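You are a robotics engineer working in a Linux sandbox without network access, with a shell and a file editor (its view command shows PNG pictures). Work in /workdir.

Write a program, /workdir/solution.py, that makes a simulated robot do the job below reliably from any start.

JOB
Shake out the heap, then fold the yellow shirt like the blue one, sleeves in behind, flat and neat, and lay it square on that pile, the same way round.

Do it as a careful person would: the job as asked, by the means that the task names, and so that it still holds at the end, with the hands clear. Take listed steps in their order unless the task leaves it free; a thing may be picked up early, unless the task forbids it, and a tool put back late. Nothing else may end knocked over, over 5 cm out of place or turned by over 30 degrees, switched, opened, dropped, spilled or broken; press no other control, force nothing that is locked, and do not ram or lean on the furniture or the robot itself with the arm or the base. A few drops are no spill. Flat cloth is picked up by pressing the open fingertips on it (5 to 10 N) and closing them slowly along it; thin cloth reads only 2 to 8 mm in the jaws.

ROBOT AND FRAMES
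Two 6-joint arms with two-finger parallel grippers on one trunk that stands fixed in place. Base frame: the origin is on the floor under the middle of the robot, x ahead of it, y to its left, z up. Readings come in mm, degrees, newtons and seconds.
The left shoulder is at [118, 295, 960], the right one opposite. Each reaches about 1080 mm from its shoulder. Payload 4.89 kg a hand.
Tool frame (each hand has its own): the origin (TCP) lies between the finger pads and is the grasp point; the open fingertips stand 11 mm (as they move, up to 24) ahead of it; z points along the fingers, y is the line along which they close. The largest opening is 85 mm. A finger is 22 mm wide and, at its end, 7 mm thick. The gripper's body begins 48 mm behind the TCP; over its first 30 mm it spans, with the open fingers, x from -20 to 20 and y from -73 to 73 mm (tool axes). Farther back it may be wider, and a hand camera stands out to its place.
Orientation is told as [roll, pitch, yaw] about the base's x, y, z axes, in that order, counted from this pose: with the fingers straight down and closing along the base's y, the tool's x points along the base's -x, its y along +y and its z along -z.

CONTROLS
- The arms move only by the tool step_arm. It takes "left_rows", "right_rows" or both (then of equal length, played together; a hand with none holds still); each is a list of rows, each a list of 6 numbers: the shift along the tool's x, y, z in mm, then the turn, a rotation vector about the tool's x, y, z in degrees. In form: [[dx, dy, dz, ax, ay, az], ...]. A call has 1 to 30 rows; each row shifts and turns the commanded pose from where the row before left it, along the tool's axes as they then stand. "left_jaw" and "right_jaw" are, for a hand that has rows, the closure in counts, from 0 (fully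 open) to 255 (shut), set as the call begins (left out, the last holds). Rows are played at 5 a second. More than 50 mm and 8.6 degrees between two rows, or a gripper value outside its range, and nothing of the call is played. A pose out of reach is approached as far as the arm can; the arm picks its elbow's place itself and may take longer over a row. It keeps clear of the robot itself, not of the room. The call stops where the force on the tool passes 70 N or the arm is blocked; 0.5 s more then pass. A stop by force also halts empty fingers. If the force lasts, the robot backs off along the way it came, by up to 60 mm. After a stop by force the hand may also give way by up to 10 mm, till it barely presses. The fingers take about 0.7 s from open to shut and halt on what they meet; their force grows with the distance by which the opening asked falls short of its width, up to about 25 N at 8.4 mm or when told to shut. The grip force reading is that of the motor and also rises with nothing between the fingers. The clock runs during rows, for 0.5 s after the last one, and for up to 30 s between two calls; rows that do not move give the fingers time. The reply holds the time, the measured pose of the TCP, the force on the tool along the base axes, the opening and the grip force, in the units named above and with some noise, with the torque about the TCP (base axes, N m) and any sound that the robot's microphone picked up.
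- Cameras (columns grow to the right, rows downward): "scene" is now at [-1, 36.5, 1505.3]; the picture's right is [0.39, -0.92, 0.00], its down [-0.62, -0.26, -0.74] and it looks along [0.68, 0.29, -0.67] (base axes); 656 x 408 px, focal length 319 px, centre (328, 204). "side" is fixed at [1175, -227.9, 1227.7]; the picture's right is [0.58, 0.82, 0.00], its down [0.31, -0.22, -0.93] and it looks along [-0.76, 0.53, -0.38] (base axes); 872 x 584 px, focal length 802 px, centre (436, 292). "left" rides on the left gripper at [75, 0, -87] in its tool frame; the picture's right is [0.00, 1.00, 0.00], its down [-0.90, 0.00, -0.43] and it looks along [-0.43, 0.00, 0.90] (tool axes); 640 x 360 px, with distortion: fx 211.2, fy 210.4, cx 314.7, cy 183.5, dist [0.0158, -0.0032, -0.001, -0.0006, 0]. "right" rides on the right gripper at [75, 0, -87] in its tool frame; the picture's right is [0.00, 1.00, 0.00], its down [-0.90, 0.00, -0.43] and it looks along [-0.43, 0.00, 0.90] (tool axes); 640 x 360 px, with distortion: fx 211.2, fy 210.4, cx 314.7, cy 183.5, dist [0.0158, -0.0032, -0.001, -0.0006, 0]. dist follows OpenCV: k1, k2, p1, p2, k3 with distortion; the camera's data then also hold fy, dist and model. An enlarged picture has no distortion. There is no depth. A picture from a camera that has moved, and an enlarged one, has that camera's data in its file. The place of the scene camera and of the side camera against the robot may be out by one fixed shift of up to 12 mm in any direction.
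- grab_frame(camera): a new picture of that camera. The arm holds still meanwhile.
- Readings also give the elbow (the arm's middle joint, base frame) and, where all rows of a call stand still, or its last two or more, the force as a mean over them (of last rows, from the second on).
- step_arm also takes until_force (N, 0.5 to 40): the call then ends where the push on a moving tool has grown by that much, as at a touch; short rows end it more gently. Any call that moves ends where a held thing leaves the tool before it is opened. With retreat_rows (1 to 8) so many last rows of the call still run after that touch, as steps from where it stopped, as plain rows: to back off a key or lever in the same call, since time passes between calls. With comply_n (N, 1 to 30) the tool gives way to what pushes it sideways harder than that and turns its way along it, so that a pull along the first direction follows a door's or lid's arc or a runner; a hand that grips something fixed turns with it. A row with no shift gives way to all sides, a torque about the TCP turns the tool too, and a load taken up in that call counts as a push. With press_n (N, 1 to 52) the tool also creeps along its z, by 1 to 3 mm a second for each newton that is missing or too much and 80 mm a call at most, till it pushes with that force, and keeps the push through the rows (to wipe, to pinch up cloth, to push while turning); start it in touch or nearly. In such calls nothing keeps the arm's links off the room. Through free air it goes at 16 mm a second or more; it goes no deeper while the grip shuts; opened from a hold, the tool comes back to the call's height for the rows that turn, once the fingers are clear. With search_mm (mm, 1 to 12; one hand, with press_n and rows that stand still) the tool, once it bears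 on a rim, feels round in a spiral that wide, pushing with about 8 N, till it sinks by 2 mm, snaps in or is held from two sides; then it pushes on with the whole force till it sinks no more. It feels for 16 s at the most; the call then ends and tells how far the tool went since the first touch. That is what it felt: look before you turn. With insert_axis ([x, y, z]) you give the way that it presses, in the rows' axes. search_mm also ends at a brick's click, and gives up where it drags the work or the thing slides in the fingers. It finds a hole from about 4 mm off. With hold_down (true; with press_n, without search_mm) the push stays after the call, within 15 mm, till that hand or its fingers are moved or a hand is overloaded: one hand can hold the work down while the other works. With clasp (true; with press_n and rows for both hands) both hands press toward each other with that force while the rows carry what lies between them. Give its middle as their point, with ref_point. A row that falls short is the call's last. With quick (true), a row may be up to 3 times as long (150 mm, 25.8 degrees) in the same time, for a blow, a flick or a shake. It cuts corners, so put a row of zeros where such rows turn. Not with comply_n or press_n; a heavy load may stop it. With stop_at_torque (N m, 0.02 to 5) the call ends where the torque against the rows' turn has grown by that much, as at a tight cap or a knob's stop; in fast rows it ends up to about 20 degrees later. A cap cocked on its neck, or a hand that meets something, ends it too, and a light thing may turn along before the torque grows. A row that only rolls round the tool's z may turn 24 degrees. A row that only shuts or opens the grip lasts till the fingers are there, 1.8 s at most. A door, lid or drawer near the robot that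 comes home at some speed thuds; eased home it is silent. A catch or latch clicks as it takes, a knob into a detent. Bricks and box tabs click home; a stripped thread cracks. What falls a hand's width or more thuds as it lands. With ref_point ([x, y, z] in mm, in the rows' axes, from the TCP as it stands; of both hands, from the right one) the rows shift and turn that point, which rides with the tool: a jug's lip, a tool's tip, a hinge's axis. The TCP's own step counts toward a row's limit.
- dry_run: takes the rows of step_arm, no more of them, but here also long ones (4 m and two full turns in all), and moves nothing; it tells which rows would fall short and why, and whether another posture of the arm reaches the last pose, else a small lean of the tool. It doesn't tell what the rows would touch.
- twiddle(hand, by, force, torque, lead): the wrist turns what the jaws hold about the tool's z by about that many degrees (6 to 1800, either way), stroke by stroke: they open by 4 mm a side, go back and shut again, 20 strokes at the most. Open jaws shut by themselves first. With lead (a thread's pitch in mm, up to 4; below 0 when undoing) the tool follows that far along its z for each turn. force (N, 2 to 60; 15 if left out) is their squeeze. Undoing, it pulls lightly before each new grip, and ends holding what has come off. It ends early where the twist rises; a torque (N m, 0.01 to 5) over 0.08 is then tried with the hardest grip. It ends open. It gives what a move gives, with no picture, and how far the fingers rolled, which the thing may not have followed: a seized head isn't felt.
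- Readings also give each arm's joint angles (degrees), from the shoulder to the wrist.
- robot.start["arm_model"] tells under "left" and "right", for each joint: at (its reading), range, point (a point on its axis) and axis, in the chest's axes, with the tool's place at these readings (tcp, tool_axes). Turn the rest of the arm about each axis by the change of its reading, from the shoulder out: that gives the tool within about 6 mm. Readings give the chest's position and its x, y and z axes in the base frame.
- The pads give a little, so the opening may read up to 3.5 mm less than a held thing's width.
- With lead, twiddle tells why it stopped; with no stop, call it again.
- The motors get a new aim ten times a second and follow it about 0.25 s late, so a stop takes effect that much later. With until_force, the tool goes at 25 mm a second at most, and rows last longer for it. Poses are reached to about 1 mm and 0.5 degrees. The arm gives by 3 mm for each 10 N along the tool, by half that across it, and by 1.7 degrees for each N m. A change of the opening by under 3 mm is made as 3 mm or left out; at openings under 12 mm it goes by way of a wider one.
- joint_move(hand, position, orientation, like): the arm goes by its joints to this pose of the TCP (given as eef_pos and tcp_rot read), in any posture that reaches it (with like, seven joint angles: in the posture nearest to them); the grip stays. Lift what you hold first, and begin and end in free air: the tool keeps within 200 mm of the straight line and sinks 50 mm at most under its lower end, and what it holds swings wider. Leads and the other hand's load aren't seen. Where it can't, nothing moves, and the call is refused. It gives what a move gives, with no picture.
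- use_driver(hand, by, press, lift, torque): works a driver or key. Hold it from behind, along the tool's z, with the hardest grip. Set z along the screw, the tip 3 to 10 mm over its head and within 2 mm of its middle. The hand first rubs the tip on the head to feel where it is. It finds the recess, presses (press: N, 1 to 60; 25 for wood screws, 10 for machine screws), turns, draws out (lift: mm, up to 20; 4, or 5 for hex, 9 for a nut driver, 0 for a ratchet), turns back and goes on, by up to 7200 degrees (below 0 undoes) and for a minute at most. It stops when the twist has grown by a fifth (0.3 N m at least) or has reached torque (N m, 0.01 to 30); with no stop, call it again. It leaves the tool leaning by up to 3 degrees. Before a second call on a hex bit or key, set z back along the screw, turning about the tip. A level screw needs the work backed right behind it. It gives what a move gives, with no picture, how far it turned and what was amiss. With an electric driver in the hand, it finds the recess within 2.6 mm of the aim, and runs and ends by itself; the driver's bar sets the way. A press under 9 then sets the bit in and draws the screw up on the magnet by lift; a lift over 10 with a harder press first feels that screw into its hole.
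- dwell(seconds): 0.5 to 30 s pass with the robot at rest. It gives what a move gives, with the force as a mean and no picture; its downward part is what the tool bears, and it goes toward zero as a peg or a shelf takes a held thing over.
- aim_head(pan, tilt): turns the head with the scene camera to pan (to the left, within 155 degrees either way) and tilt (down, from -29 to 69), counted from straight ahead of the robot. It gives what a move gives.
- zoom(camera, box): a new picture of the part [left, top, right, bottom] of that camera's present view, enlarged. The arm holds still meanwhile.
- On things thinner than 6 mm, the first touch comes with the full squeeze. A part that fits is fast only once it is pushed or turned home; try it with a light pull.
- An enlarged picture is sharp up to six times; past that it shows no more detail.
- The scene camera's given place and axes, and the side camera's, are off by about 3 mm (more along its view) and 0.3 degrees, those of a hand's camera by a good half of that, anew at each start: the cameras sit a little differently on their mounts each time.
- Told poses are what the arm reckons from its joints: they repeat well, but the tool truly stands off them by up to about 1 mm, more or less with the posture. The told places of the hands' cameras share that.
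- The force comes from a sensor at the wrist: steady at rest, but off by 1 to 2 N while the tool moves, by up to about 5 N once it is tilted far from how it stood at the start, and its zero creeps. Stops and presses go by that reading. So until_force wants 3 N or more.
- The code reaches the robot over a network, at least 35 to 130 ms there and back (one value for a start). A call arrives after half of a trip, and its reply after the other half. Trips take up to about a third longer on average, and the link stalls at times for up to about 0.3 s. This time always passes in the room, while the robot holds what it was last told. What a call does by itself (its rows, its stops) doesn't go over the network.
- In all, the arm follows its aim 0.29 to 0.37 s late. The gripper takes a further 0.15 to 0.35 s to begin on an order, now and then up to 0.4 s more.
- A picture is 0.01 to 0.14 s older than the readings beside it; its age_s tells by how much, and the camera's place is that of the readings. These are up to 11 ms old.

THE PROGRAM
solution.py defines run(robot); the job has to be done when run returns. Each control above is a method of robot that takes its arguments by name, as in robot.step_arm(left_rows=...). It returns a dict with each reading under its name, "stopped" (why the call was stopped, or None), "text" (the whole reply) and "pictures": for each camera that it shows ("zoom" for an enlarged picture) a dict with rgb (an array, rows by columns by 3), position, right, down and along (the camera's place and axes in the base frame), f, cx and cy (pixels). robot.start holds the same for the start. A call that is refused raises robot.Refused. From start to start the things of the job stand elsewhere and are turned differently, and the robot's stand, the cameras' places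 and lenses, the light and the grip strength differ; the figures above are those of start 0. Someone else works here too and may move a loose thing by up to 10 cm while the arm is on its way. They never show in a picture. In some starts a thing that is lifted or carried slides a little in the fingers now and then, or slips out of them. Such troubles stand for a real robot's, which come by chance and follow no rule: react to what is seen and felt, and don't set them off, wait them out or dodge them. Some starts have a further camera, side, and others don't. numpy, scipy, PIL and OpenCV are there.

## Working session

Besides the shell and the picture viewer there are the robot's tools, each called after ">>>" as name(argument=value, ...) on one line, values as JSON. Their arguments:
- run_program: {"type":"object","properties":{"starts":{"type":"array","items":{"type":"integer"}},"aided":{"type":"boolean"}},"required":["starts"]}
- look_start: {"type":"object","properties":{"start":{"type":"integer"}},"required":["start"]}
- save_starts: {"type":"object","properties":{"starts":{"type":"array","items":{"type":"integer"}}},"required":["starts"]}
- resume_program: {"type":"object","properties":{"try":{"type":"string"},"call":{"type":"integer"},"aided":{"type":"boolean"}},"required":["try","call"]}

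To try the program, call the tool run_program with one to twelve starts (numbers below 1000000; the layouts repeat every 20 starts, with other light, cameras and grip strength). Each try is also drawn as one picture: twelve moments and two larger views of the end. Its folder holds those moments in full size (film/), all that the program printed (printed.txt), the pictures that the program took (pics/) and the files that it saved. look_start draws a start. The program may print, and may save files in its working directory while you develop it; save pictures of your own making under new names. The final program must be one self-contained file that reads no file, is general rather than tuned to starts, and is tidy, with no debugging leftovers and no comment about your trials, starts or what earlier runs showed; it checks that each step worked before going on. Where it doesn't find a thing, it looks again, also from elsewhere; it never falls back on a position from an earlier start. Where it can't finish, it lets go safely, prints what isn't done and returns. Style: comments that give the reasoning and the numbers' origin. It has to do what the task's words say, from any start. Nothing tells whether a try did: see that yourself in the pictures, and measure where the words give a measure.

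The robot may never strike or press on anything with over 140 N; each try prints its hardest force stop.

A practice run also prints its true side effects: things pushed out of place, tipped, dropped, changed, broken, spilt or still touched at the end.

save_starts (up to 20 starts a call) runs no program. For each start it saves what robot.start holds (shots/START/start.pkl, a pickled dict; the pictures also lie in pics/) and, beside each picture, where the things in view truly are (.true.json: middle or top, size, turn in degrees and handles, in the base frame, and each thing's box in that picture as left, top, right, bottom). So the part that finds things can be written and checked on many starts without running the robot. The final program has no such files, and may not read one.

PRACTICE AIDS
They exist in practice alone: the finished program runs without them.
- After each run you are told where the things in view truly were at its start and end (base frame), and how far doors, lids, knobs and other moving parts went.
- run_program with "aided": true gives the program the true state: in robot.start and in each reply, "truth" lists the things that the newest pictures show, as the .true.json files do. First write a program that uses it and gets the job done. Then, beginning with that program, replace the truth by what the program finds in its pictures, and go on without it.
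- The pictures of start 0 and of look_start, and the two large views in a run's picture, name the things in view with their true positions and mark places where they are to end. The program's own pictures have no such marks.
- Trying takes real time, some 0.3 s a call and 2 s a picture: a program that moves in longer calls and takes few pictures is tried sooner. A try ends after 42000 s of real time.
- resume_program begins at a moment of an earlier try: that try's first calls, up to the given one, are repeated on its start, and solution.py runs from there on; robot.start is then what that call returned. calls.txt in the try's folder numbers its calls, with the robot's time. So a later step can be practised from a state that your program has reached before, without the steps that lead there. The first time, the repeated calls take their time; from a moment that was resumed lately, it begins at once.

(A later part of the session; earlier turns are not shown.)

```bash
cd /workdir && sed -n 1,270p src/d_fold.py
```

```text
    # ---- pinching and letting go

    @staticmethod
    def on_cloth(stop, surface, opening):
        """The stop at the height at which its lowest edge just meets `surface`."""
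        lean, tilt = np.abs(np.radians(stop[4:]))
        return raised(stop, surface - stop[2] + 11 * np.sin(lean) + (opening / 2 + 7) * np.sin(tilt)
                      - swing_back(opening) * np.cos(lean))

    def pinch(self, stops, opening, layers, least=.6):
        """Press the open fingertips on the cloth at the first stop and shut them along it,
        with the wrists so that the other stops can follow. A pressed layer is 1.3 mm thick."""
        rig = self.rig
        ways = (rig.plan(by_hand(stops), touching=[0], empty=True)
                or rig.plan(by_hand(stops[:1]), touching=[0], empty=True))
        if not ways:
            raise Setback("the shirt lies out of reach")

        def above(height, hands):
            return {hand: self.on_cloth(ways[hand][0], ways[hand][0][2] + 1.3 * layers + height,
                                        opening) for hand in hands}

        hands = list(ways)
        self.go(above(22, hands), dict.fromkeys(hands, opening))
        for force, enough in ((7, least), (10, .6)):
            rig.move(by_hand([above(-2, hands)]), 60, pressing=True)
            rig.play({hand: np.array([rig.aim[hand]] * 2) for hand in hands},
                     dict.fromkeys(hands, 0), press_n=force)
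            hands = [hand for hand in hands if rig.opening(hand) < enough]
            if not hands:
                return
            opening += 14
            rig.move(by_hand([above(22, hands)]), 60)
            rig.grip(dict.fromkeys(hands, opening), 2)
        raise Setback("the cloth could not be pinched")

    def let_go(self, opening, slide, hands=HANDS):
        """Open a little, slide off the cloth low down, which strokes its edge flat, and rise."""
        rig = self.rig
        rig.grip(dict.fromkeys(hands, opening), 2)
        ways = {hand: [rig.aim[hand] + pose(slide + 4 * UP),
                       rig.aim[hand] + pose(1.2 * slide + 60 * UP)] for hand in hands}
        rig.move(ways if rig.clear(rig.tracks(ways, 150)) else rig.plan(ways), 150)

    @staticmethod
    def pair(middle, facing, span, trail=0.0, slope=0.0, splay=0.0, lean=0.0):
        """Both hands on a line that lies across `facing`, closing across that line. The tips
        are swung toward `facing` by `trail` degrees, and the left hand is higher by `slope`."""
        across, rise, _ = span / 2 * level(slope)
        half = across * level(facing + 90) + rise * UP
        return {hand: pose(middle + SIDE[hand] * half, facing + 90,
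                           slope + lean - SIDE[hand] * splay, -trail) for hand in HANDS}

    def look_at(self, point, height=450):
        cloth = Cloth(self.look_down("left", point, 0, height), point)
        self.rig.close_up([point + vec(x, y, 0) for x in (-200, 200) for y in (-220, 220)])  # DEV
        self.follow_pile()
        return cloth

    def beside_pile(self, x, half_width, gap, limit=20):
        """The place on the table at this x that is farthest to the right while a line
        along x through it stays clear of the pile."""
        line = np.linspace(-1, 1, 15)[:, None] * vec(half_width, 0, 0)
        place = vec(x, 500, self.rig.table)
        while place[1] > limit and self.rig.pile.distance(place + line).min() > gap:
            place[1] -= 5
        return place

    # ---- laying it out face up

    def find_hem(self, cloth):
        """Set the frame on the hem's corners."""
        right, left = cloth.end_corners(self.hem.heading + 180)
        width = norm(left - right)
        log("hem", left, right, width)
        if not 190 < width < 330:
            raise Setback("the hem did not come to lie straight")
        self.hem = Frame(at_height((left + right) / 2, self.rig.table),
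                         nearest(heading_of(left - right) - 90, 0))
        return width

    def hang_by_hem(self):
        """Returns the hands' distance, and whether the shirt's front faces the robot."""
        rig = self.rig
        self.width = self.find_hem(self.look_at(self.hem.at(60, 0, 2), 430))
        hem, span, show = self.hem, self.width - 36, vec(700, 220, rig.table + 540)
        facing = nearest(hem.heading, -45, 180)
        self.pinch([self.pair(hem.at(V('hem_in', 11)), facing, span),
                    self.pair(show, 0, span, 45),
                    self.pair(show - vec(100, 0, 400), 80 * (facing > -45), span)], V("hem_opening", 34), 2)
        self.carry([self.pair(hem.at(11, 0, 40), facing, span),
                    self.pair(hem.at(90, 0, 260), facing, span),
                    self.pair((hem.at(90, 0, 380) + show) / 2 - vec(50, 0, 0), .6 * facing, span),
                    self.pair(show, 0, span)], 420, smooth=4, rest=2)
        left, right = rig.aim["left"][:3], rig.aim["right"][:3]
        view = rig.close_up([left + vec(0, 150, 0), right - vec(0, 150, 540)])
        mask, plain = hanging_sheet(view, left, right)
        drop = 3 * np.flatnonzero(mask.any(1)).max(initial=0)
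        # The print on the chest is about 4000 mm2; the back is plain.
        printed = 9 * np.sum(opened(mask & ~plain, 3)[:, 40:100])
        log("hang", drop, printed)
        if not 1.3 < drop / self.width < 2.1:
            raise Setback("the shirt did not hang straight from its hem")
        return span, printed > 900

    def lay_crosswise(self, span):
        """Put the hem down a quarter turn round, where the hands can change corners."""
        self.hem = hem = Frame(self.beside_pile(max(self.rig.edge + 135, 600), 130, 66), 88)
        self.carry([self.pair(hem.at(150, 20, 520), 45, span),
                    self.pair(hem.at(230, 0, 430), 62, span, 15),
                    self.pair(hem.at(250, 0, 270), 80, span, 15),
                    self.pair(hem.at(50, 0, 45), hem.heading, span),
                    self.pair(hem.at(12, 0, 12), hem.heading, span)], 380, smooth=3)
        self.let_go(36, -10 * level(hem.heading))

    def lay_face_up(self, slant):
        """Hang the shirt by its hem and draw it out toward the robot, back first. It hangs
        askew by `slant` degrees, so that the right sleeve falls clear of its shoulder."""
        rig = self.rig
        for turns in range(3):
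            span, face_down = self.hang_by_hem()
            if not face_down and turns >= V("cross", 0):
                break
            self.lay_crosswise(span)
        else:
            raise Setback("the shirt could not be turned face up")
        # A pinch that goes down as it was taken opens by itself. One that has been turned
        # over stays curled unless the fingers trail.
        last = 42 if turns else 0
        hem = Frame(vec(max(self.rig.edge + 15, 510), 330, rig.table), -4)
        track = hem.moved(10, 0, -slant)
        for run in range(V("run", 500), 300, -20):
            stops = [self.pair(track.at(share * run, 0, z), hem.heading - turn * slant, span,
                               trail, slope * slant)
                     for share, z, turn, slope, trail in (
                         (.9, 510, 1, 1, 55), (1, 430, 1, 1, 55), (.72, 240, .5, .85, 40),
                         (.27, 55, 0, .3, max(last, 20)), (0, 10, 0, 0, last))]
            if rig.plan(self.matched(stops)):
                break
        self.carry(stops[:1], 330, smooth=4)
        self.carry(stops[1:], 300, down=True, smooth=3)
        self.let_go(30, -V('hem_sweep', 30) * level(hem.heading))
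        self.hem = hem

    def find_fold_line(self):
        """Where the line of the first fold meets the hem and the shoulder; None if that
        shoulder is hidden by its sleeve."""
        cloth = self.look_at(self.hem.at(220, 40, 3), 470)
        self.find_hem(cloth)
        corner = cloth.end_corners(self.hem.heading + 180)[0]
        hem = self.hem.moved(0, self.hem.local(corner)[1] - self.width / 2)
        neck, misfit = cloth.neck(hem, self.width)
        top = np.interp(self.half, *Cloth.NECKLINE.T[::-1])
        beyond = cloth.ends(neck, self.half + vec(-20, 0, 10))[1] - top
        log("neck", hem.local(neck.origin), neck.heading - hem.heading, misfit, beyond, cloth.area)
        if misfit > 3.5 or abs(beyond - (8, 0, -5)).max() > 10:
            return None
        low = self.half - V("hem_t", 3)
        return hem.at(cloth.ends(hem, [low])[0, 0], low), neck.at(top, self.half)

    # ---- folding
    # Cloth hangs straight down from a hand and then lies flat. So to leave a fold where it
    # belongs, the hand goes up and down at 45 degrees; on an arc it would roll the fold on.

    def tauten(self, middle, facing, span, trail):
        """Part the hands till the cloth between them pulls; returns their distance. 1.5 N
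        keep the sag of a shirt that weighs under 1 N to 20 mm."""
        def pull():
            forces = [vec(*self.rig.reading[hand + "_ft_force"]) for hand in HANDS]
            return (forces[1] - forces[0]) @ level(facing + 90) / 2

        slack = pull()
        for more in (12, 20, 28, 36, 44, 52):
            self.carry([self.pair(middle, facing, span + more, trail)], 60, rest=2)
            log("pull", more, pull() - slack)
            if pull() - slack > 1.3:
                return span + more
        raise Setback("the fingers did not get hem and shoulder")

    def fold_first_side(self, bottom, top):
        """Hung from the fold's line, the side and its sleeve fall in behind the back. Drawn
        out toward the robot, the shirt then lies face down with them on top."""
        rig = self.rig
        line = Frame((bottom + top) / 2, heading_of(top - bottom) - 90)
        span = norm(top - bottom) - 29
        x = max(self.rig.edge + 35, 535)
        corner = self.beside_pile(x + 110, 110, 66) - vec(110, 0, 0)
        end = Frame(corner + vec(0, 14 + span / 2, 0), 0)
        # The lower sleeve touches down 90 mm toward the hem, so that it lies at its own slope.
        hang = end.at(300, 80, 535)
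        self.pinch([self.pair(line.origin, line.heading, span), self.pair(hang, 0, span, 30)], 30, 2, 2.6)
        self.carry([self.pair(line.at(0, 0, 40), line.heading, span),
                    self.pair(line.at(-60, 0, 300), .9 * line.heading, span + 2),
                    self.pair(line.at(-60, -40, 490), line.heading / 2, span + 2, 15),
                    self.pair(hang, 0, span - 8, 30)], 330, smooth=4, rest=2)
        span = self.tauten(hang, 0, span, 30)
        rig.close_up([hang + vec(0, 250, 20), hang - vec(0, 250, 500)])
        for run in range(V("side_run", 490), 380, -15):
            stops = [self.pair(end.at(*place), 0, span, trail) for place, trail in (
                ((run - 30, 90, 515), 60), ((run, 90, 455), 60), ((275, 0, 230), 45),
                ((65, 0, 40), 44), ((0, 0, 13), 44))]
            if rig.plan(self.matched(stops)):
                break
        self.carry(stops, 300, down=True, smooth=2)
        self.let_go(24, vec(-32, 0, 0))
        self.length = span + 25
        self.hem = Frame(corner + vec(self.half - 10, 0, 0), 90)

    def fold_second_side(self):
        """The sleeve draws its side over. It is taken a little beyond its middle, so that
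        the cuff trails and comes to lie on top, within the width."""
        cloth = self.look_at(self.hem.at(self.length / 2, 130, 5), 500)
        stations = np.linspace(.14, .84, 15) * self.length
        fold = squared(self.hem, stations, cloth.sides(self.hem, stations)[0])
        fold = fold.moved(np.median(cloth.ends(fold, range(60, 160, 20))[0]),
                          2 * self.half + V("second", 0))
        along, right = fold.local(cloth.points)
        sleeve = right.max()
        reach = min(V("reach", 158), sleeve - 35)
        if not .5 < sleeve / self.length < 1.05:
            raise Setback("the first side did not fold as it should")
        seam = cloth.ends(fold, [reach])[1, 0]
        log("second", fold.origin, fold.heading, cloth.sides(fold, [18])[1, 0], sleeve, seam)
        flap = np.clip(cloth.sides(fold, [18])[1, 0] - 7, 30, 70)
        line, depth = seam - 32 + V("line", 26), V("depth", 1.0) * reach
        stops = [{"left": pose(fold.at(*left), fold.heading),
                  "right": pose(fold.at(17, corner, z), fold.heading, 0, -trail)}
                 for left, corner, z, trail in (
                     ((seam - 32, reach, 0), cloth.sides(fold, [18])[1, 0] - 7, 0, 0),
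                     ((line, .72 * reach, .3 * reach), .65 * flap, .6 * flap, 0),
                     ((line, 0, depth), .2 * flap, flap + 2, 15),
                     ((line, -.53 * depth, .55 * depth), -.55 * flap, .7 * flap + 3, 30),
                     ((line, -depth, 26), -.9 * flap, 14, 40))]
        self.pinch(stops, 30, 2)
        self.carry(stops[1:], 200, down=True, smooth=2)
        self.let_go(24, 14 * level(fold.heading + 90))
        self.hem = fold.moved(0, -self.half)

    def measure_strip(self, length, height):
        """Square the frame to the edge of the first fold, which is the straight one.
        Returns the cloth and its width."""
        cloth = self.look_at(self.hem.at(length / 2, 0, height), 420)
        first, last = np.median(cloth.ends(self.hem, range(-40, 41, 20)), axis=1)
        hem, stations = self.hem.moved(first), np.linspace(.1, .84, 17) * (last - first)
        hem = squared(hem, stations, cloth.sides(hem, stations)[0])
        left, right = cloth.sides(hem, stations)
        width = min(np.percentile(right, 35), 2 * self.half - 6)
        self.hem = hem.moved(np.median(cloth.ends(hem, range(40, 141, 20))[0]), width / 2)
        log("strip", self.hem.origin, hem.heading, width, last - first, left.astype(int),
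            right.astype(int))
        return cloth, width

    def tuck_in(self):
        """Turn in whatever still sticks out on the second side, be it a cuff or the side
        itself. Returns the cloth as it then lies, and its width."""
        for attempt in range(V("tucks", 3)):
            cloth, width = self.measure_strip(self.length, 8)
            fold = self.hem.moved(0, width / 2)
            along, right = fold.local(cloth.points)
            out = right.max()
            log("out", out, along[right.argmax()])
            if out < V("out", 16) or attempt == V("tucks", 3) - 1:
                break
            place = np.clip(np.median(along[right > out - 6]), 16, self.length - 30)
            # A flap of under 30 mm would spring back, so a shorter one is taken deeper.
            flap = max(out - 8, 28)
            stops = [{"left": pose(fold.at(place, x, z), fold.heading, 0, -trail)}
                     for x, z, trail in ((out - 10, 0, 0), (.6 * out - 8, .6 * flap + 4, 0),
                                         (0, flap + 10, 15), (-.6 * flap, .6 * flap + 16, 30),
                                         (out - 8 - 2 * flap, 20, 35))]
```

```bash
cd /workdir && sed -n 270,509p src/d_fold.py; cat src/vars.py src/dev.py
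```

```text
                                         (out - 8 - 2 * flap, 20, 35))]
            self.pinch(stops, 30, 2)
            self.carry(stops[1:], 200, down=True, smooth=2)
            self.let_go(24, 12 * level(fold.heading + 90), ["left"])
        return cloth, width

    def shoulders(self, cloth, hem, width):
        """The frame between the strip's shoulders, where the hands are to hold it."""
        top = np.median(cloth.ends(hem, range(-40, 41, 20))[1])
        stations = top - np.linspace(40, 110, 8)
        edge = squared(hem, stations, cloth.sides(hem, stations)[0])
        edge = Frame(edge.at(top - 40), (edge.heading + hem.heading) / 2)
        width = min(width, cloth.sides(edge, [-10])[1, 0])
        return edge.moved(cloth.ends(edge, [20, width - 20])[1].mean(), width / 2), width

    def fold_in_half(self, cloth, width):
        """Take the hem to the shoulders. First the strip is drawn toward the pile, which
        brings the shoulders into the right arm's reach. Returns the frame between the
        shoulders and the width there."""
        rig, hem = self.rig, self.hem
        length = hem.local(self.shoulders(cloth, hem, width)[0].origin)[0]
        left, right = cloth.sides(hem, [22])[:, 0]
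        span, facing, inset = min(right - left - 44, 150), hem.heading - 180, V("half_in", 13)
        places = (left + right) / 2 + vec(-span, span) / 2
        near, far = (hem.at(along + inset, place)
                     for along, place in zip(cloth.ends(hem, places)[0], places))
        askew = nearest(heading_of(far - near) - 90, facing)
        drawn = hem.moved(-np.clip(hem.at(length)[1] - 310, 60, V("drag", 160)))
        # The round of the fold takes up 20 mm more than a sharp one would.
        half = length / 2 - 12 - inset
        stops = [self.pair((near + far) / 2, askew, span),
                 self.pair((near + far) / 2 + 45 * UP, askew, span),
                 self.pair(drawn.at(50, 0, 120), askew, span, -20),
                 self.pair(drawn.at(length / 2 - 5, 0, half), facing, span)]
        self.pinch(stops + [self.pair(drawn.at(length - 30, 0, 26), facing, span)], V("half_open", 30), 3)
        self.carry(stops[1:], 180, smooth=2)
        top, width = self.shoulders(Cloth(rig.picture("right"), drawn.at(length, 0, 8)), drawn, width)
        log("top", drawn.local(top.origin), length, top.heading - hem.heading, width)
        if norm(top.origin - drawn.at(length)) > 60:
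            top = drawn.moved(length)
        end = top.moved(-inset - V("short", 2))
        facing = 2 * (top.heading - 180) - (askew + top.heading - hem.heading)
        self.carry([self.pair(end.at(-back, 0, z), facing, span, trail) for back, z, trail in (
            (half - 30, half - 2, 15), (35, 55, 25), (0, V("half_z", 14), V("half_trail", 42)))],
            180, smooth=2)
        self.let_go(30, V("half_sweep", 55) * level(top.heading))
        self.hem, self.length = top.moved(-length / 2), length

    def slide(self, frames):
        """Lay the open fingertips on the packet and slide it through these frames."""
        rig = self.rig
        stops = [self.pair(frame.at(0, 0, V("slide_z", 8)), frame.heading - 180, 110, splay=12) for frame in frames]
        ways = rig.plan(by_hand(stops), touching=range(len(stops)), empty=True)
        if not ways:
            raise Setback("the shirt lies out of reach")
        self.go({hand: raised(way[0], 55) for hand, way in ways.items()}, both(50))
        rig.move({hand: way[:1] for hand, way in ways.items()}, 90, pressing=True)
        if V("level", 0):
            rig.play({hand: np.array([rig.aim[hand]] * 4) for hand in HANDS}, press_n=V("slide_n", 6))
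        rig.move({hand: [raised(stop, rig.aim[hand][2] - stop[2]) for stop in way[1:]]
                  for hand, way in ways.items()}, 110, smooth=2, **(dict(pressing=True) if V('level', 0) else dict(wait=2, press_n=5)))
        rig.move({hand: [raised(rig.aim[hand], 55)] for hand in HANDS}, 150)

    def measure_packet(self):
        """Square the frame to the edge of the last fold, and centre it on the far half.
        Returns the width there."""
        cloth = self.look_at(self.hem.at(self.length / 4, 0, 15), 420)
        across = self.hem.moved(0, np.median(self.hem.local(cloth.points)[1]), 90)
        stations = np.arange(-56, 57, 8.)
        fold = squared(across, stations, cloth.sides(across, stations)[0]).moved(0, 0, -90)
        left, right = np.median(cloth.sides(fold, np.linspace(.25, .37, 5) * self.length), axis=1)
        self.hem = fold.moved(0, (left + right) / 2)
        log("packet", self.hem.origin, self.hem.heading, right - left, self.hem.origin[0] - self.rig.edge, cloth.ends(self.hem, [-60, 0, 60])[1], cloth.area)
        if cloth.area > 1.3 * self.rig.pile.length * self.rig.pile.width:
            raise Setback("the shirt did not stay folded in half")
        return right - left

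    def bring_to_edge(self):
        """A pinch from above gets the upper layers only. So the packet is slid till hem and
        shoulders stand out over the table's edge, where fingers can get under them. A half
        is 0.43 of the length or more, so 0.375 on the table leaves 20 mm of hem to take.
        Returns the packet's width."""
        rig, kept = self.rig, V("kept", .375) * self.length
        for attempt in range(4):
            width = self.measure_packet()
            askew = nearest(self.hem.heading, 180) - 180
            if -9 < self.hem.origin[0] - rig.edge - kept < 7 and abs(askew) < 5:
                return width
            middle, x = self.hem.moved(80), rig.edge + kept - 80
            end = Frame(self.beside_pile(x, 85, width / 2 + 14, 40), middle.heading - askew)
            # It turns on the way, while there is still room beside the pile.
            turned = Frame(end.origin + min(abs(askew), 45) * vec(.8, 1, 0), end.heading)
            start = Frame(at_height(middle.origin, rig.table), middle.heading)
            self.slide([start, Frame((start.origin + turned.origin) / 2, start.heading - askew / 2),
                        turned, end])
            self.hem = end.moved(-80)
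        raise Setback("the folded shirt could not be slid to the table's edge")

    def clamp(self, rim, span):
        """Bring the lower fingers up under the overhang, then shut the jaws round them. The
        flatter the hands lie the better; to keep the left wrist off its arm's base, both may
        have to lean to the right. Returns their trail and that lean."""
        rig = self.rig
        for trail, lean in sorted(itertools.product(range(25, V("trail", 50) + 1, 5), range(0, 31, 5)),
                                  key=lambda angles: .45 * angles[1] - angles[0]):
            if rig.settle(self.pair(rim.at(-14, 0, -12), 0, span, trail, 0, 15, lean))[1] == 0:
                break
        else:
            raise Setback("the table's edge is out of reach")

        def lower_tips(opening, *places):
            forward, up, _ = opening / 2 * level(trail)
            return {hand: [ahead(stop, swing_back(opening)) for stop in way] for hand, way in by_hand(
                [self.pair(rim.at(x + forward, 0, z + up), 0, span, trail, 0, 15, lean)
                 for x, z in places]).items()}

        # As low as the upper fingers allow: they stay 16 mm over the table.
        low = max(16 - WIDE * np.sin(np.radians(trail)), -38)
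        log("clamp", trail, lean, rim.origin[1], span)
        self.go({hand: way[0] for hand, way in lower_tips(WIDE, (70, 75)).items()}, both(WIDE))
        rig.move(lower_tips(WIDE, (-45, 60), (-55, 25)))
        for last_try in (False, True):
            rig.move(lower_tips(WIDE, (-55, low + 7), (-25, low), (-11, low)), 90)
            rig.move(lower_tips(WIDE, (-9, -12), (-5, 8)), 70)
            for opening, x in ((56, -4), (28, -2), (0, V("deep", 2))):
                rig.move(lower_tips(max(opening, 8), (x, 8)), 60, both(opening), wait=1,
                         rest=0 if opening else 2, pressing=True)
            rig.picture("left"), rig.picture("right")  # DEV
            # Shoulder and hem read 4 to 8 mm together, a shoulder alone 3.
            if last_try or sum(map(rig.opening, HANDS)) > V("both", 7.8):
                break
            rig.move(lower_tips(8, (-12, 8)), 60)
            rig.move(lower_tips(WIDE, (-25, 8), (-55, 8)), 60, both(WIDE))
        if not rig.holds(*HANDS):
            raise Setback("the fingers did not get the folded shirt")
        return trail, lean

    def lay_on_pile(self):
        """Held through shoulders and hem, the packet hangs as a shut pouch that keeps the
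        sleeves in. Drawn out over the pile from the fold to the collar, it turns face up."""
        rig = self.rig
        span = np.clip(self.bring_to_edge() - V("narrower", 38), 112, 150)
        rim = Frame(vec(rig.edge, self.hem.at(.3 * self.length)[1], rig.table), 0)
        held = self.hem.origin[0] - rig.edge + 3
        self.find_pile(rig.pile.middle)
        trail, lean = self.clamp(rim, span)

        def hold(point, facing, trail):
            return self.pair(point, facing, span, trail, 0, 15, lean * (trail > 0))

        high = rim.at(max(held, 560 - rig.edge), -30, held + 110)
        self.carry([hold(rim.at(18, 0, 50), 0, .8 * trail), hold(rim.at(held - 35, 0, held), 0, 15),
                    hold(high, 0, 5)], 200, smooth=4, rest=1)
        view = rig.close_up([high + vec(0, 170, 30), high - vec(0, 170, 330)])
        mask, _ = hanging_sheet(view, rig.aim["left"][:3], rig.aim["right"][:3])
        log("pouch", held, (3 * (len(mask) - np.argmax(mask[::-1], axis=0)) * mask.any(0))[30:111:5])
        if 3 * np.flatnonzero(mask.any(1)).max(initial=0) > 1.55 * held:
            raise Setback("the folded shirt fell open in the air")
        self.follow_pile()
        pile = Frame(rig.pile.middle, rig.pile.heading)
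        # 32 mm of it are in the jaws. The fold touches down early, to be drawn straight.
        last = (held - 32) / 2 + V("last", 0)
        near = last - held + V("near", -12)
        self.carry([hold((high + pile.at(near, 0, held + 60)) / 2, pile.heading / 2, 0),
                    hold(pile.at(near - 5, 0, held + 40), pile.heading, 0)], 200, smooth=4)
        self.carry([hold(pile.at(along, 0, z), pile.heading, trail) for along, z, trail in (
            (near, held - 4, 0), (near + .45 * held, .72 * held, -15), (last - 18, 48, -30),
            (last, V("last_z", 22), V("last_trail", -30)))], 150, smooth=2)
        self.let_go(36, 45 * level(pile.heading))

    def pat_flat(self, places):
        """The sleeves have sunk into the fold and keep it round; pats settle them."""
        rig = self.rig
        pile = Frame(rig.pile.middle, rig.pile.heading)
        stops = [self.pair(pile.at(along, right, z), pile.heading, 104, splay=12)
                 for along, right in places for z in (58, V("pat_z", 12), 58)]
        ways = rig.plan(by_hand(stops), touching=range(len(stops)), empty=True)
        if ways:
            self.go({hand: way[0] for hand, way in ways.items()}, both(V("pat_open", 30)))
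            for first in range(0, len(stops), 3):
                rig.move({hand: way[max(first - 1, 0):first + 2] for hand, way in ways.items()}, 130, rest=1, pressing=True)
            rig.move({hand: way[-1:] for hand, way in ways.items()}, 130)

    def inspect(self):
        view = self.look_down("right", self.rig.pile.middle, 20, 350)
        self.go({})
        self.rig.close_up([self.rig.pile.middle + vec(x, y, 0) for x in (-150, 150) for y in (-150, 150)])  # DEV
        fault = fault_on_pile(view, self.rig.pile)
        if fault:
            raise Setback(fault)

    def fold(self):
        self.half = self.rig.pile.width / 2 + V("half", 3)
        for slant in (V("slant", 10), 18, 14):
            self.lay_face_up(slant)
            line = self.find_fold_line()
            if line:
                break
        else:
            raise Setback("the shoulder did not come to lie clear")
        self.fold_first_side(*line)
        self.finish()

    def finish(self):
        self.fold_second_side()
        self.fold_in_half(*self.tuck_in())
        self.lay_on_pile()
        self.pat_flat(V("pats", [(-45, -18), (-45, 18)]))
        self.inspect()

    def attempt(self, number):
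        if self.rig.pile:
            self.find_pile(self.rig.pile.middle)
        else:
            self.survey()
        span = self.take_cuffs(number)
        self.shake_out(span)
        self.lay_by_cuffs(span)
        self.fold()


def run(robot):
    """Whatever goes wrong, the shirt is a heap again at worst, so the job begins afresh."""
    job = Job(robot)
    for number in range(7):
        try:
            job.attempt(number)
            print("The yellow shirt lies folded on the pile.")
            return
        except (Setback, robot.Refused) as setback:
            print(f"Setback: {setback}.")
            log(_tb.format_exc())
        try:
            job.put_down()
        except (Setback, robot.Refused):
            log(_tb.format_exc())
            job.rig.grip(both(WIDE))
        if job.rig.reading["clock"] > 720:  # an attempt takes four minutes
            break
    print("Not done: the yellow shirt does not lie neatly folded on the pile.")


_P4=[(-55,-18),(-55,18),(-25,18),(-25,-18)]
VARS={40:dict(line=8,extra='stroke',level=1),42:dict(line=20,short=-3,near=-20,extra='spread'),43:dict(line=30,half=5,second=3,level=1,pats=_P4,extra='back'),
 44:dict(line=20,half=1,short=6,near=-6,extra='stroke',sz=18),46:dict(line=30,level=1,reach=150,extra='spread'),49:dict(line=20,near=-16,extra='pats'),
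 58:dict(line=14,level=1,half=4,second=4,pats=_P4,extra='back'),55:dict(line=36,second=-4,level=1,both=99,extra='redo'),
 47:dict(fail='shake_out',line=20,level=1),52:dict(fail='find_fold_line',line=26),53:dict(fail='tauten',line=20,level=1),51:dict(fail='lay_by_cuffs',line=26,level=1)}
def _failing(name):
    f=getattr(Job,name)
    def g(self,*a):
        o=f(self,*a)
        if VAR.get('fail')==name: del VAR['fail']; raise Setback('planned')
        if VAR.get('end')==name: raise _Late()
        return o
    setattr(Job,name,g)
for _n in('shake_out','find_fold_line','tauten','lay_by_cuffs'): _failing(_n)
_pat,_ins=Job.pat_flat,Job.inspect
def inspect(self):
    try: _ins(self)
    except Setback as e: log('FAULT',e)
def _before(self,places): inspect(self); _pat(self,places)
def _extra(self):
    inspect(self); rig=self.rig; p=Frame(rig.pile.middle,rig.pile.heading); x=V('extra',0)
    if x=='redo': VAR['end']='find_fold_line'; raise Setback('planned')
    try:
        if x=='pats': VAR['pat_z']=8; _pat(self,_P4)
        if x in('stroke','back'):
            z=V('sz',24); a,b=(-62,10) if x=='stroke' else (-20,-85)
            w=rig.plan(by_hand([self.pair(p.at(u,0,h),p.heading,104,splay=12) for u,h in((a,60),(a,z),(b,z),(b,60))]),range(4),True)
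            self.go({h:w[h][0] for h in w},both(14)); rig.move(w,80,pressing=True)
        if x=='spread':
            w=rig.plan(by_hand([self.pair(p.at(-45,0,h),p.heading,104,splay=12) for h in(60,20,12,60)]),range(4),True)
            self.go({h:w[h][0] for h in w},both(14)); rig.move({h:w[h][1:2] for h in w},80,pressing=True); rig.move({h:w[h][2:3] for h in w},20,both(80),wait=1,rest=1,pressing=True); rig.move({h:w[h][3:] for h in w},100)
    except Exception: log(_tb.format_exc())
    if x: inspect(self)
Job.pat_flat,Job.inspect=_before,_extra


# ======== development wrapper
import time as _time, traceback as _tb
_LOG=[None]; VAR={}
def V(name,default): return VAR.get(name,default)
_IDS={}
def _r(x):
    if isinstance(x,np.ndarray): return np.round(x,1).tolist()
    if isinstance(x,(float,np.floating)): return round(float(x),2)
    if isinstance(x,(list,tuple)): return [_r(y) for y in x]
    if isinstance(x,dict): return {k:_r(y) for k,y in x.items()}
    return x
def log(*a):
    if _LOG[0] is None: _LOG[0]=open('log.txt','a')
    print(*[_r(x) for x in a],file=_LOG[0],flush=True)
class _Late(BaseException): pass
class _Spy:
    def __init__(s,r): s._r=r; s.start=r.start; s.Refused=r.Refused; s.n=0; s.t0=_time.time(); s.shirt=None; s.pile=None
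    def __getattr__(s,name):
        f=getattr(s._r,name)
        def call(**k):
            if LIMIT<_time.time()-T0 and _time.time()-s.t0>LIMIT-600: raise _Late()
            r=f(**k); s.n+=1
            o={a:b for a,b in k.items() if not a.endswith('rows') and a!='box'}
            hs=[h for h in HANDS if h+'_rows' in k and h+'_eef_pos' in r]
            who='>'.join(x.name for x in _tb.extract_stack() if x.filename.endswith('solution.py') and x.name not in('run','call','play','move','travel','picture','close_up'))
            log(f"#{s.n} {who} {name[:4]} {len(k[hs[0]+'_rows']) if hs else ''} {o} t={r.get('clock')} real={_time.time()-s.t0:.0f}",*[f"| {h[0]} {[round(x) for x in r[h+'_eef_pos']]} {[round(x) for x in r[h+'_tcp_rot']]} F{r[h+'_ft_force']} w{r[h+'_gripper_width']}" for h in hs], ('STOP '+r['stopped'][:110]) if r.get('stopped') else '')
            extra=[l for l in r.get('text','').split('\n') if (l.split(':')[0] not in r or 'short' in l or 'sound' in l or 'heard' in l) and l!=r.get('stopped') and 'allow a turn' not in l]
            if extra and hs: log('    TEXT',' / '.join(extra)[:300])
            for t in r.get('truth') or []:
                if t['name']=='yellow shirt' and r.get('pictures'): s.shirt=t; log('    truth',{a:t[a] for a in t if a not in('name','box')})
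                if t['name']=='folded blue shirt' and r.get('pictures'): s.pile=t
            return r
        return call
_run=run
def run(robot):
    VAR.clear()
    for k,p in _IDS.items():
        if np.linalg.norm(np.array(p)-robot.start['left_eef_pos'][:2])<1: VAR.update(globals().get('VARS',{}).get(k,{}))
    log('VAR',VAR)
    try: _run(_Spy(robot))
    except _Late: print('cut by wall limit')
    except Exception: log(_tb.format_exc()); print(_tb.format_exc()[-120:])
```

```bash
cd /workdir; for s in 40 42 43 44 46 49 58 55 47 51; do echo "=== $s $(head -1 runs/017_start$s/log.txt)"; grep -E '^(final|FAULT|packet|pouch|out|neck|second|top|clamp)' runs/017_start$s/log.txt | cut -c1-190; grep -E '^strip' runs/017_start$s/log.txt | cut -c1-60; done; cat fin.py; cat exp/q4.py
```

```text
=== 40 VAR {'line': 8, 'extra': 'stroke', 'level': 1}
neck [337.05, 9.95] -9.01 1.3 [8.1, 3.1, -0.8] 110108.0
second [728.1, 85.4, 729.9] 90.0 35.13 285.13 244.0
out 8.7 307.66
top [343.57, -5.21] 350.38 1.11 169.23
packet [640.3, 184.6, 729.9] 94.81 174.06 120.47 [178.7, 179.8, 176.8] 31220.0
packet [646.8, 139.2, 729.9] 177.14 175.78 126.96 [156.5, 147.3, 150.4] 26704.0
clamp 50 0 144.49 137.78
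pouch 129.96 [0, 0, 93, 120, 123, 126, 78, 51, 33, 66, 120, 123, 120, 117, 105, 0, 0]
final [[-78.6, 102.3], [-93.0, 86.8]] [[-80.2, 109.8], [-100.9, 93.0]] 183.14 178.87 0 1176 [-35.57, 2.15]
final [[-81.5, 100.9], [-91.7, 87.5]] [[-84.8, 110.8], [-99.6, 92.7]] 183.14 178.87 0 1167 [-35.52, 4.24]
final [[-54.6, 103.2], [-87.5, 87.1]] [[-55.9, 116.7], [-97.3, 92.1]] 183.14 178.87 230 959 [5.06, 2.67]
FAULT the shirt does not match the pile's edges
strip [637.1, 82.7, 729.9] 91.61 169.23 356.0 [0, -1, 0, 0, 
=== 42 VAR {'line': 20, 'short': -3, 'near': -20, 'extra': 'spread'}
neck [342.12, 20.23] -7.72 1.01 [7.0, -0.2, -4.5] 117732.0
second [708.5, 116.7, 730.0] 90.0 -4.97 253.03 214.0
out 11.85 299.52
top [336.68, -19.81] 339.26 2.29 167.31
packet [619.3, 210.8, 730.0] 94.76 178.88 148.58 [175.0, 170.0, 153.1] 29432.0
packet [610.1, 119.9, 730.0] 173.66 182.21 139.4 [159.5, 162.1, 158.4] 28644.0
packet [601.9, 128.4, 730.0] 178.57 181.14 131.22 [159.3, 148.9, 150.3] 27120.0
clamp 40 5 130.92 143.14
pouch 134.22 [0, 0, 9, 75, 102, 114, 117, 102, 75, 45, 66, 96, 129, 129, 132, 0, 0]
final [[-78.6, 92.0], [-79.1, 102.8]] [[-83.9, 107.7], [-90.1, 118.8]] 182.14 179.19 0 1107 [-39.92, 37.26]
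FAULT a part of the shirt sticks out
final [[-83.3, 92.5], [-80.0, 103.3]] [[-89.3, 108.2], [-89.6, 115.8]] 182.14 179.19 0 1100 [-40.49, 38.37]
FAULT the shirt does not lie the same way round as the pile
final [[-89.6, 90.7], [-82.5, 101.4]] [[-94.2, 107.2], [-94.1, 116.3]] 182.14 179.19 0 1078 [-45.13, 36.21]
FAULT the shirt does not lie the same way round as the pile
strip [631.5, 117.0, 730.0] 93.99 167.31 354.0 [4, 3, 0, 0, 
=== 43 VAR {'line': 30, 'half': 5, 'second': 3, 'level': 1, 'pats': [[-55, -18], [-55, 18], [-25, 18], [-25, -18]], 'extra': 'back'}
neck [326.77, 21.28] -13.28 1.32 [8.2, 2.3, -1.2] 108460.0
second [733.4, 91.8, 729.9] 87.97 38.19 251.21 254.92
out 15.98 313.21
top [347.91, -3.21] 350.95 0.35 169.12
packet [655.6, 185.8, 729.9] 93.18 182.27 135.43 [174.9, 173.8, 172.5] 31736.0
packet [650.1, 144.5, 729.9] 177.61 186.34 129.89 [157.6, 148.2, 158.8] 28340.0
clamp 50 0 148.88 148.34
pouch 132.89 [0, 0, 39, 99, 111, 111, 99, 69, 48, 60, 87, 117, 117, 114, 114, 0, 0]
final [[-68.6, 98.9], [-91.8, 98.1]] [[-72.8, 105.5], [-103.3, 105.4]] 179.57 175.62 0 1099 [-35.8, 12.67]
final [[-73.6, 97.3], [-93.6, 98.8]] [[-78.3, 105.5], [-104.0, 104.0]] 179.57 175.62 0 1113 [-37.39, 11.32]
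final [[-98.1, 93.6], [-102.3, 98.8]] [[-107.3, 103.4], [-122.0, 103.8]] 179.57 175.62 0 888 [-68.96, 9.74]
FAULT the shirt does not match the pile's edges
strip [641.8, 92.1, 729.9] 89.29 169.12 357.05 [2, 0, 0, 0, 
=== 44 VAR {'line': 20, 'half': 1, 'short': 6, 'near': -6, 'extra': 'stroke', 'sz': 18}
neck [342.66, 18.6] -7.44 0.52 [8.1, -1.1, -4.0] 110884.0
second [728.8, 16.7, 729.7] 91.35 26.51 270.99 244.56
out 14.3 328.48
top [348.28, 4.6] 356.38 1.04 155.68
packet [649.6, 196.5, 729.7] 97.15 166.71 129.56 [184.7, 179.7, 172.2] 30212.0
packet [653.2, 51.9, 729.7] 175.24 166.92 133.12 [158.0, 153.3, 160.3] 26464.0
clamp 50 0 60.75 128.92
pouch 136.12 [0, 0, 21, 117, 123, 126, 111, 84, 63, 54, 81, 117, 114, 111, 0, 0, 0]
final [[-74.7, 94.4], [-83.4, 83.0]] [[-76.6, 101.1], [-88.2, 86.8]] 181.52 177.34 0 1193 [-39.53, 9.94]
final [[-79.2, 94.6], [-83.9, 82.8]] [[-81.5, 101.1], [-87.3, 84.5]] 181.52 177.34 0 1176 [-39.38, 9.63]
FAULT the shirt does not lie as it was put down
strip [638.9, 13.2, 729.7] 91.74 155.68 355.6 [-3, 0, 0, 0, 
=== 46 VAR {'line': 30, 'level': 1, 'reach': 150, 'extra': 'spread'}
neck [342.55, 10.5] -1.76 1.28 [11.7, -1.3, -4.9] 113912.0
second [703.3, 77.9, 729.9] 90.73 34.74 274.23 263.12
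out 22.25 226.54
out 7.8 323.76
top [347.92, -0.41] 354.92 0.52 162.77
packet [618.5, 188.4, 729.9] 92.86 168.99 148.66 [189.1, 186.3, 179.2] 31656.0
packet [598.7, 95.2, 729.9] 178.57 170.15 128.92 [157.1, 148.7, 152.2] 26048.0
clamp 40 0 97.9 132.15
pouch 131.92 [0, 0, 0, 96, 117, 117, 99, 72, 51, 54, 81, 120, 120, 117, 111, 0, 0]
final [[-80.0, 94.3], [-85.0, 86.3]] [[-82.9, 102.8], [-93.1, 97.3]] 178.57 176.14 0 1171 [-38.43, 8.31]
final [[-84.2, 94.8], [-83.9, 86.0]] [[-86.6, 103.2], [-93.1, 94.9]] 178.57 176.14 0 1164 [-38.81, 9.2]
final [[-82.4, 95.5], [-83.9, 86.6]] [[-84.9, 105.6], [-93.1, 95.3]] 178.57 176.14 0 1168 [-37.16, 8.58]
strip [612.9, 74.8, 729.9] 90.76 160.34 360.33 [-1, 0, 0, 0,
strip [613.1, 74.9, 729.9] 91.37 162.77 359.81 [0, 0, 0, 0, 
=== 49 VAR {'line': 20, 'near': -16, 'extra': 'pats'}
neck [335.88, 22.78] -11.88 1.36 [7.0, 1.4, -0.8] 109228.0
second [726.2, 57.9, 730.1] 90.0 27.12 279.12 240.0
out 8.8 324.0
top [344.0, -3.4] 352.0 0.0 161.2
packet [632.2, 183.1, 730.1] 87.61 167.85 112.29 [178.6, 175.1, 171.5] 29972.0
packet [649.3, 85.0, 730.1] 175.24 169.08 129.42 [156.8, 148.2, 161.1] 26364.0
clamp 50 0 93.82 131.08
pouch 132.42 [0, 0, 63, 123, 126, 123, 102, 78, 57, 81, 99, 123, 120, 117, 0, 0, 0]
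final [[-71.4, 102.1], [-80.1, 91.8]] [[-74.1, 113.2], [-88.0, 99.8]] 177.2 174.88 0 1100 [-30.1, 13.93]
final [[-75.7, 102.4], [-80.2, 92.5]] [[-78.4, 114.8], [-88.3, 96.6]] 177.2 174.88 0 1100 [-31.21, 14.24]
final [[-76.1, 102.1], [-82.4, 92.5]] [[-79.0, 114.8], [-89.1, 95.5]] 177.2 174.88 0 1121 [-32.01, 13.22]
strip [634.4, 56.8, 730.1] 90.0 161.2 356.0 [2, 0, 0, -2, -2
=== 58 VAR {'line': 14, 'level': 1, 'half': 4, 'second': 4, 'pats': [[-55, -18], [-55, 18], [-25, 18], [-25, -18]], 'extra': 'back'}
neck [344.48, 2.98] -4.5 1.11 [7.6, -0.0, 9.2] 106984.0
neck [327.03, 18.14] -2.12 0.65 [9.3, 0.1, -5.5] 102196.0
second [712.1, 135.3, 729.9] 90.0 15.96 261.96 238.0
out 8.53 164.84
top [340.04, 6.72] 353.14 1.24 170.75
packet [628.6, 210.4, 729.9] 92.56 180.48 158.74 [188.7, 178.3, 171.6] 32600.0
packet [600.0, 117.0, 729.9] 180.0 182.0 130.14 [162.0, 150.0, 152.0] 28532.0
clamp 40 0 117.0 144.0
pouch 133.14 [0, 0, 0, 75, 120, 120, 120, 111, 81, 63, 54, 81, 102, 111, 108, 99, 0]
final [[-73.1, 95.6], [-90.4, 88.3]] [[-75.5, 108.9], [-94.3, 94.0]] 180.85 178.03 0 1096 [-32.99, 9.15]
final [[-76.5, 94.7], [-92.1, 88.2]] [[-77.8, 108.9], [-94.9, 92.8]] 180.85 178.03 0 1120 [-33.19, 9.17]
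final [[-120.8, 58.8], [-97.8, 84.1]] [[-126.0, 67.8], [-102.4, 93.6]] 180.85 178.03 0 1060 [-88.41, 10.38]
FAULT the shirt does not match the pile's edges
strip [617.4, 134.5, 729.9] 90.76 170.75 360.0 [-2, -2, 0, 0
=== 55 VAR {'line': 36, 'second': -4, 'level': 1, 'both': 99, 'extra': 'redo'}
neck [350.51, 11.79] -9.93 1.51 [10.2, -0.4, -4.1] 110992.0
second [693.4, 82.6, 729.3] 88.82 49.47 298.82 258.9
out 12.1 330.97
top [358.04, -8.82] 354.03 1.62 161.98
packet [613.3, 184.7, 729.3] 94.66 171.27 143.83 [182.0, 179.5, 176.6] 31420.0
packet [601.9, 121.7, 729.3] 176.56 171.93 132.48 [162.8, 152.6, 158.3] 26892.0
clamp 40 5 128.11 133.93
pouch 135.48 [0, 0, 129, 147, 153, 129, 108, 99, 90, 129, 168, 168, 168, 102, 0, 0, 0]
final [[-91.1, 75.2], [-87.3, 86.4]] [[-96.1, 84.1], [-88.3, 88.8]] 177.54 172.68 0 1152 [-58.23, -2.81]
final [[-92.9, 76.4], [-84.8, 87.4]] [[-97.7, 84.8], [-87.6, 90.8]] 177.54 172.68 0 1131 [-59.36, -0.35]
strip [605.9, 85.7, 729.3] 90.02 161.98 360.58 [3, 1, 1, 1, 
=== 47 VAR {'fail': 'shake_out', 'line': 20, 'level': 1}
neck [325.4, 26.71] -13.75 2.17 [4.8, -0.4, -3.7] 102268.0
second [720.7, 65.7, 730.0] 90.0 38.15 278.15 266.0
out 7.94 333.89
top [341.96, 19.74] 349.69 -0.2 168.16
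packet [668.1, 186.6, 730.0] 97.14 185.05 148.19 [182.4, 178.9, 177.4] 32152.0
packet [653.8, 121.9, 730.0] 178.41 183.87 133.9 [166.7, 152.3, 156.0] 28312.0
clamp 50 0 124.77 145.87
pouch 136.9 [0, 0, 0, 105, 114, 117, 114, 96, 72, 57, 63, 93, 120, 120, 120, 0, 0]
strip [638.3, 65.1, 730.0] 92.32 168.16 356.0 [-6, -1, 0, 1,
=== 51 VAR {'fail': 'lay_by_cuffs', 'line': 26, 'level': 1}
neck [332.82, 22.97] -9.32 1.1 [7.1, 0.4, -2.5] 109292.0
second [705.2, 0.6, 729.9] 89.32 18.02 274.6 232.87
out 13.49 313.17
top [348.55, -13.03] 344.24 1.32 170.94
packet [610.8, 176.5, 729.9] 87.63 179.85 240.86 [175.6, 178.1, 174.4] 32016.0
packet [507.8, 42.3, 729.9] 176.42 181.52 137.86 [163.3, 157.3, 159.1] 28960.0
packet [502.7, 46.4, 729.9] 178.21 180.79 132.79 [160.0, 149.9, 149.8] 27640.0
clamp 25 0 49.61 142.79
pouch 135.79 [0, 0, 63, 111, 126, 129, 129, 96, 84, 78, 84, 96, 117, 111, 108, 0, 0]
final [[-72.8, 91.7], [-85.4, 101.9]] [[-76.5, 112.4], [-96.6, 114.5]] 179.5 174.59 0 1120 [-36.43, 30.22]
final [[-77.6, 91.7], [-68.5, 101.9]] [[-83.2, 108.9], [-77.7, 111.1]] 179.5 174.59 0 894 [-39.45, 35.14]
FAULT the shirt does not lie the same way round as the pile
strip [624.2, 2.1, 729.9] 91.17 170.94 352.31 [0, 0, 0, -2, 
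"""final views: fin.py RUN starts..  (top view in the pile's frame + head close-up)"""
from st import *
HD=[10,-7,16,21,7,14,-11,20,9,12,14,-14,20,-4,27,-6,7,-7,-32,-2]
PX=[(675,-61),(657,-83),(760,-40),(700,-51),(710,-138),(692,-93),(758,-88),(708,-86),(584,-126),(810,-73),(670,-32),(539,-173),(661,-80),(754,-59),(675,-44),(737,-71),(734,-69),(619,-99),(760,-34),(686,-91)]
if __name__=='__main__':
    ims=[]
    for k in sys.argv[2:]:
        S=shots(f'runs/{sys.argv[1]}_start{k}'); i=int(k)%20
        f=[f for w,f in S if 'inspect' in w and 'zoom' not in f]; z=[f for w,f in S if 'inspect' in w and 'zoom' in f]
        a=top(f[-1],300,320,790,HD[i],PX[i]) if f else np.zeros((320,320,3),np.uint8); r=int(92*320/300); cv2.rectangle(a,(160-r,160-r),(160+r,160+r),(255,255,255),1)
        ims+=[lab(a,k),crop(z[-1],320) if z else a*0]
    sheet(ims,6,'v/a.png')
import sys,re,numpy as np
for k in sys.argv[2:]:
    L=open(f'/workdir/runs/{sys.argv[1]}_start{k}/log.txt').read().split('\n'); o=[]; who=''
    for l in L:
        if l.startswith('#'): who=l.split()[1]; kind=l.split()[2]
        if l.startswith('    truth') and kind=='grab' and any(s in who for s in('second','tuck','bring','inspect','_pat')):
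            t=eval(l.split('truth')[1]); n=np.array(t['neck']); c=np.array(t['centre']); d=(n-c)[:2]; d/=np.linalg.norm(d); base=781 if 'inspect' in who else 730
            nm=[s for s in('second','tuck','bring','inspect','_pat') if s in who][0]
            o.append(f"{nm[:4]} h{t['top_z']-base:.0f}/{c[2]-base:.0f}"+(" cuffs "+','.join(f"{(n-np.array(p))[:2]@d:.0f}" for p in t['own_corners'][:2]) if nm!='second' else ''))
    print(k,' | '.join(o))
```

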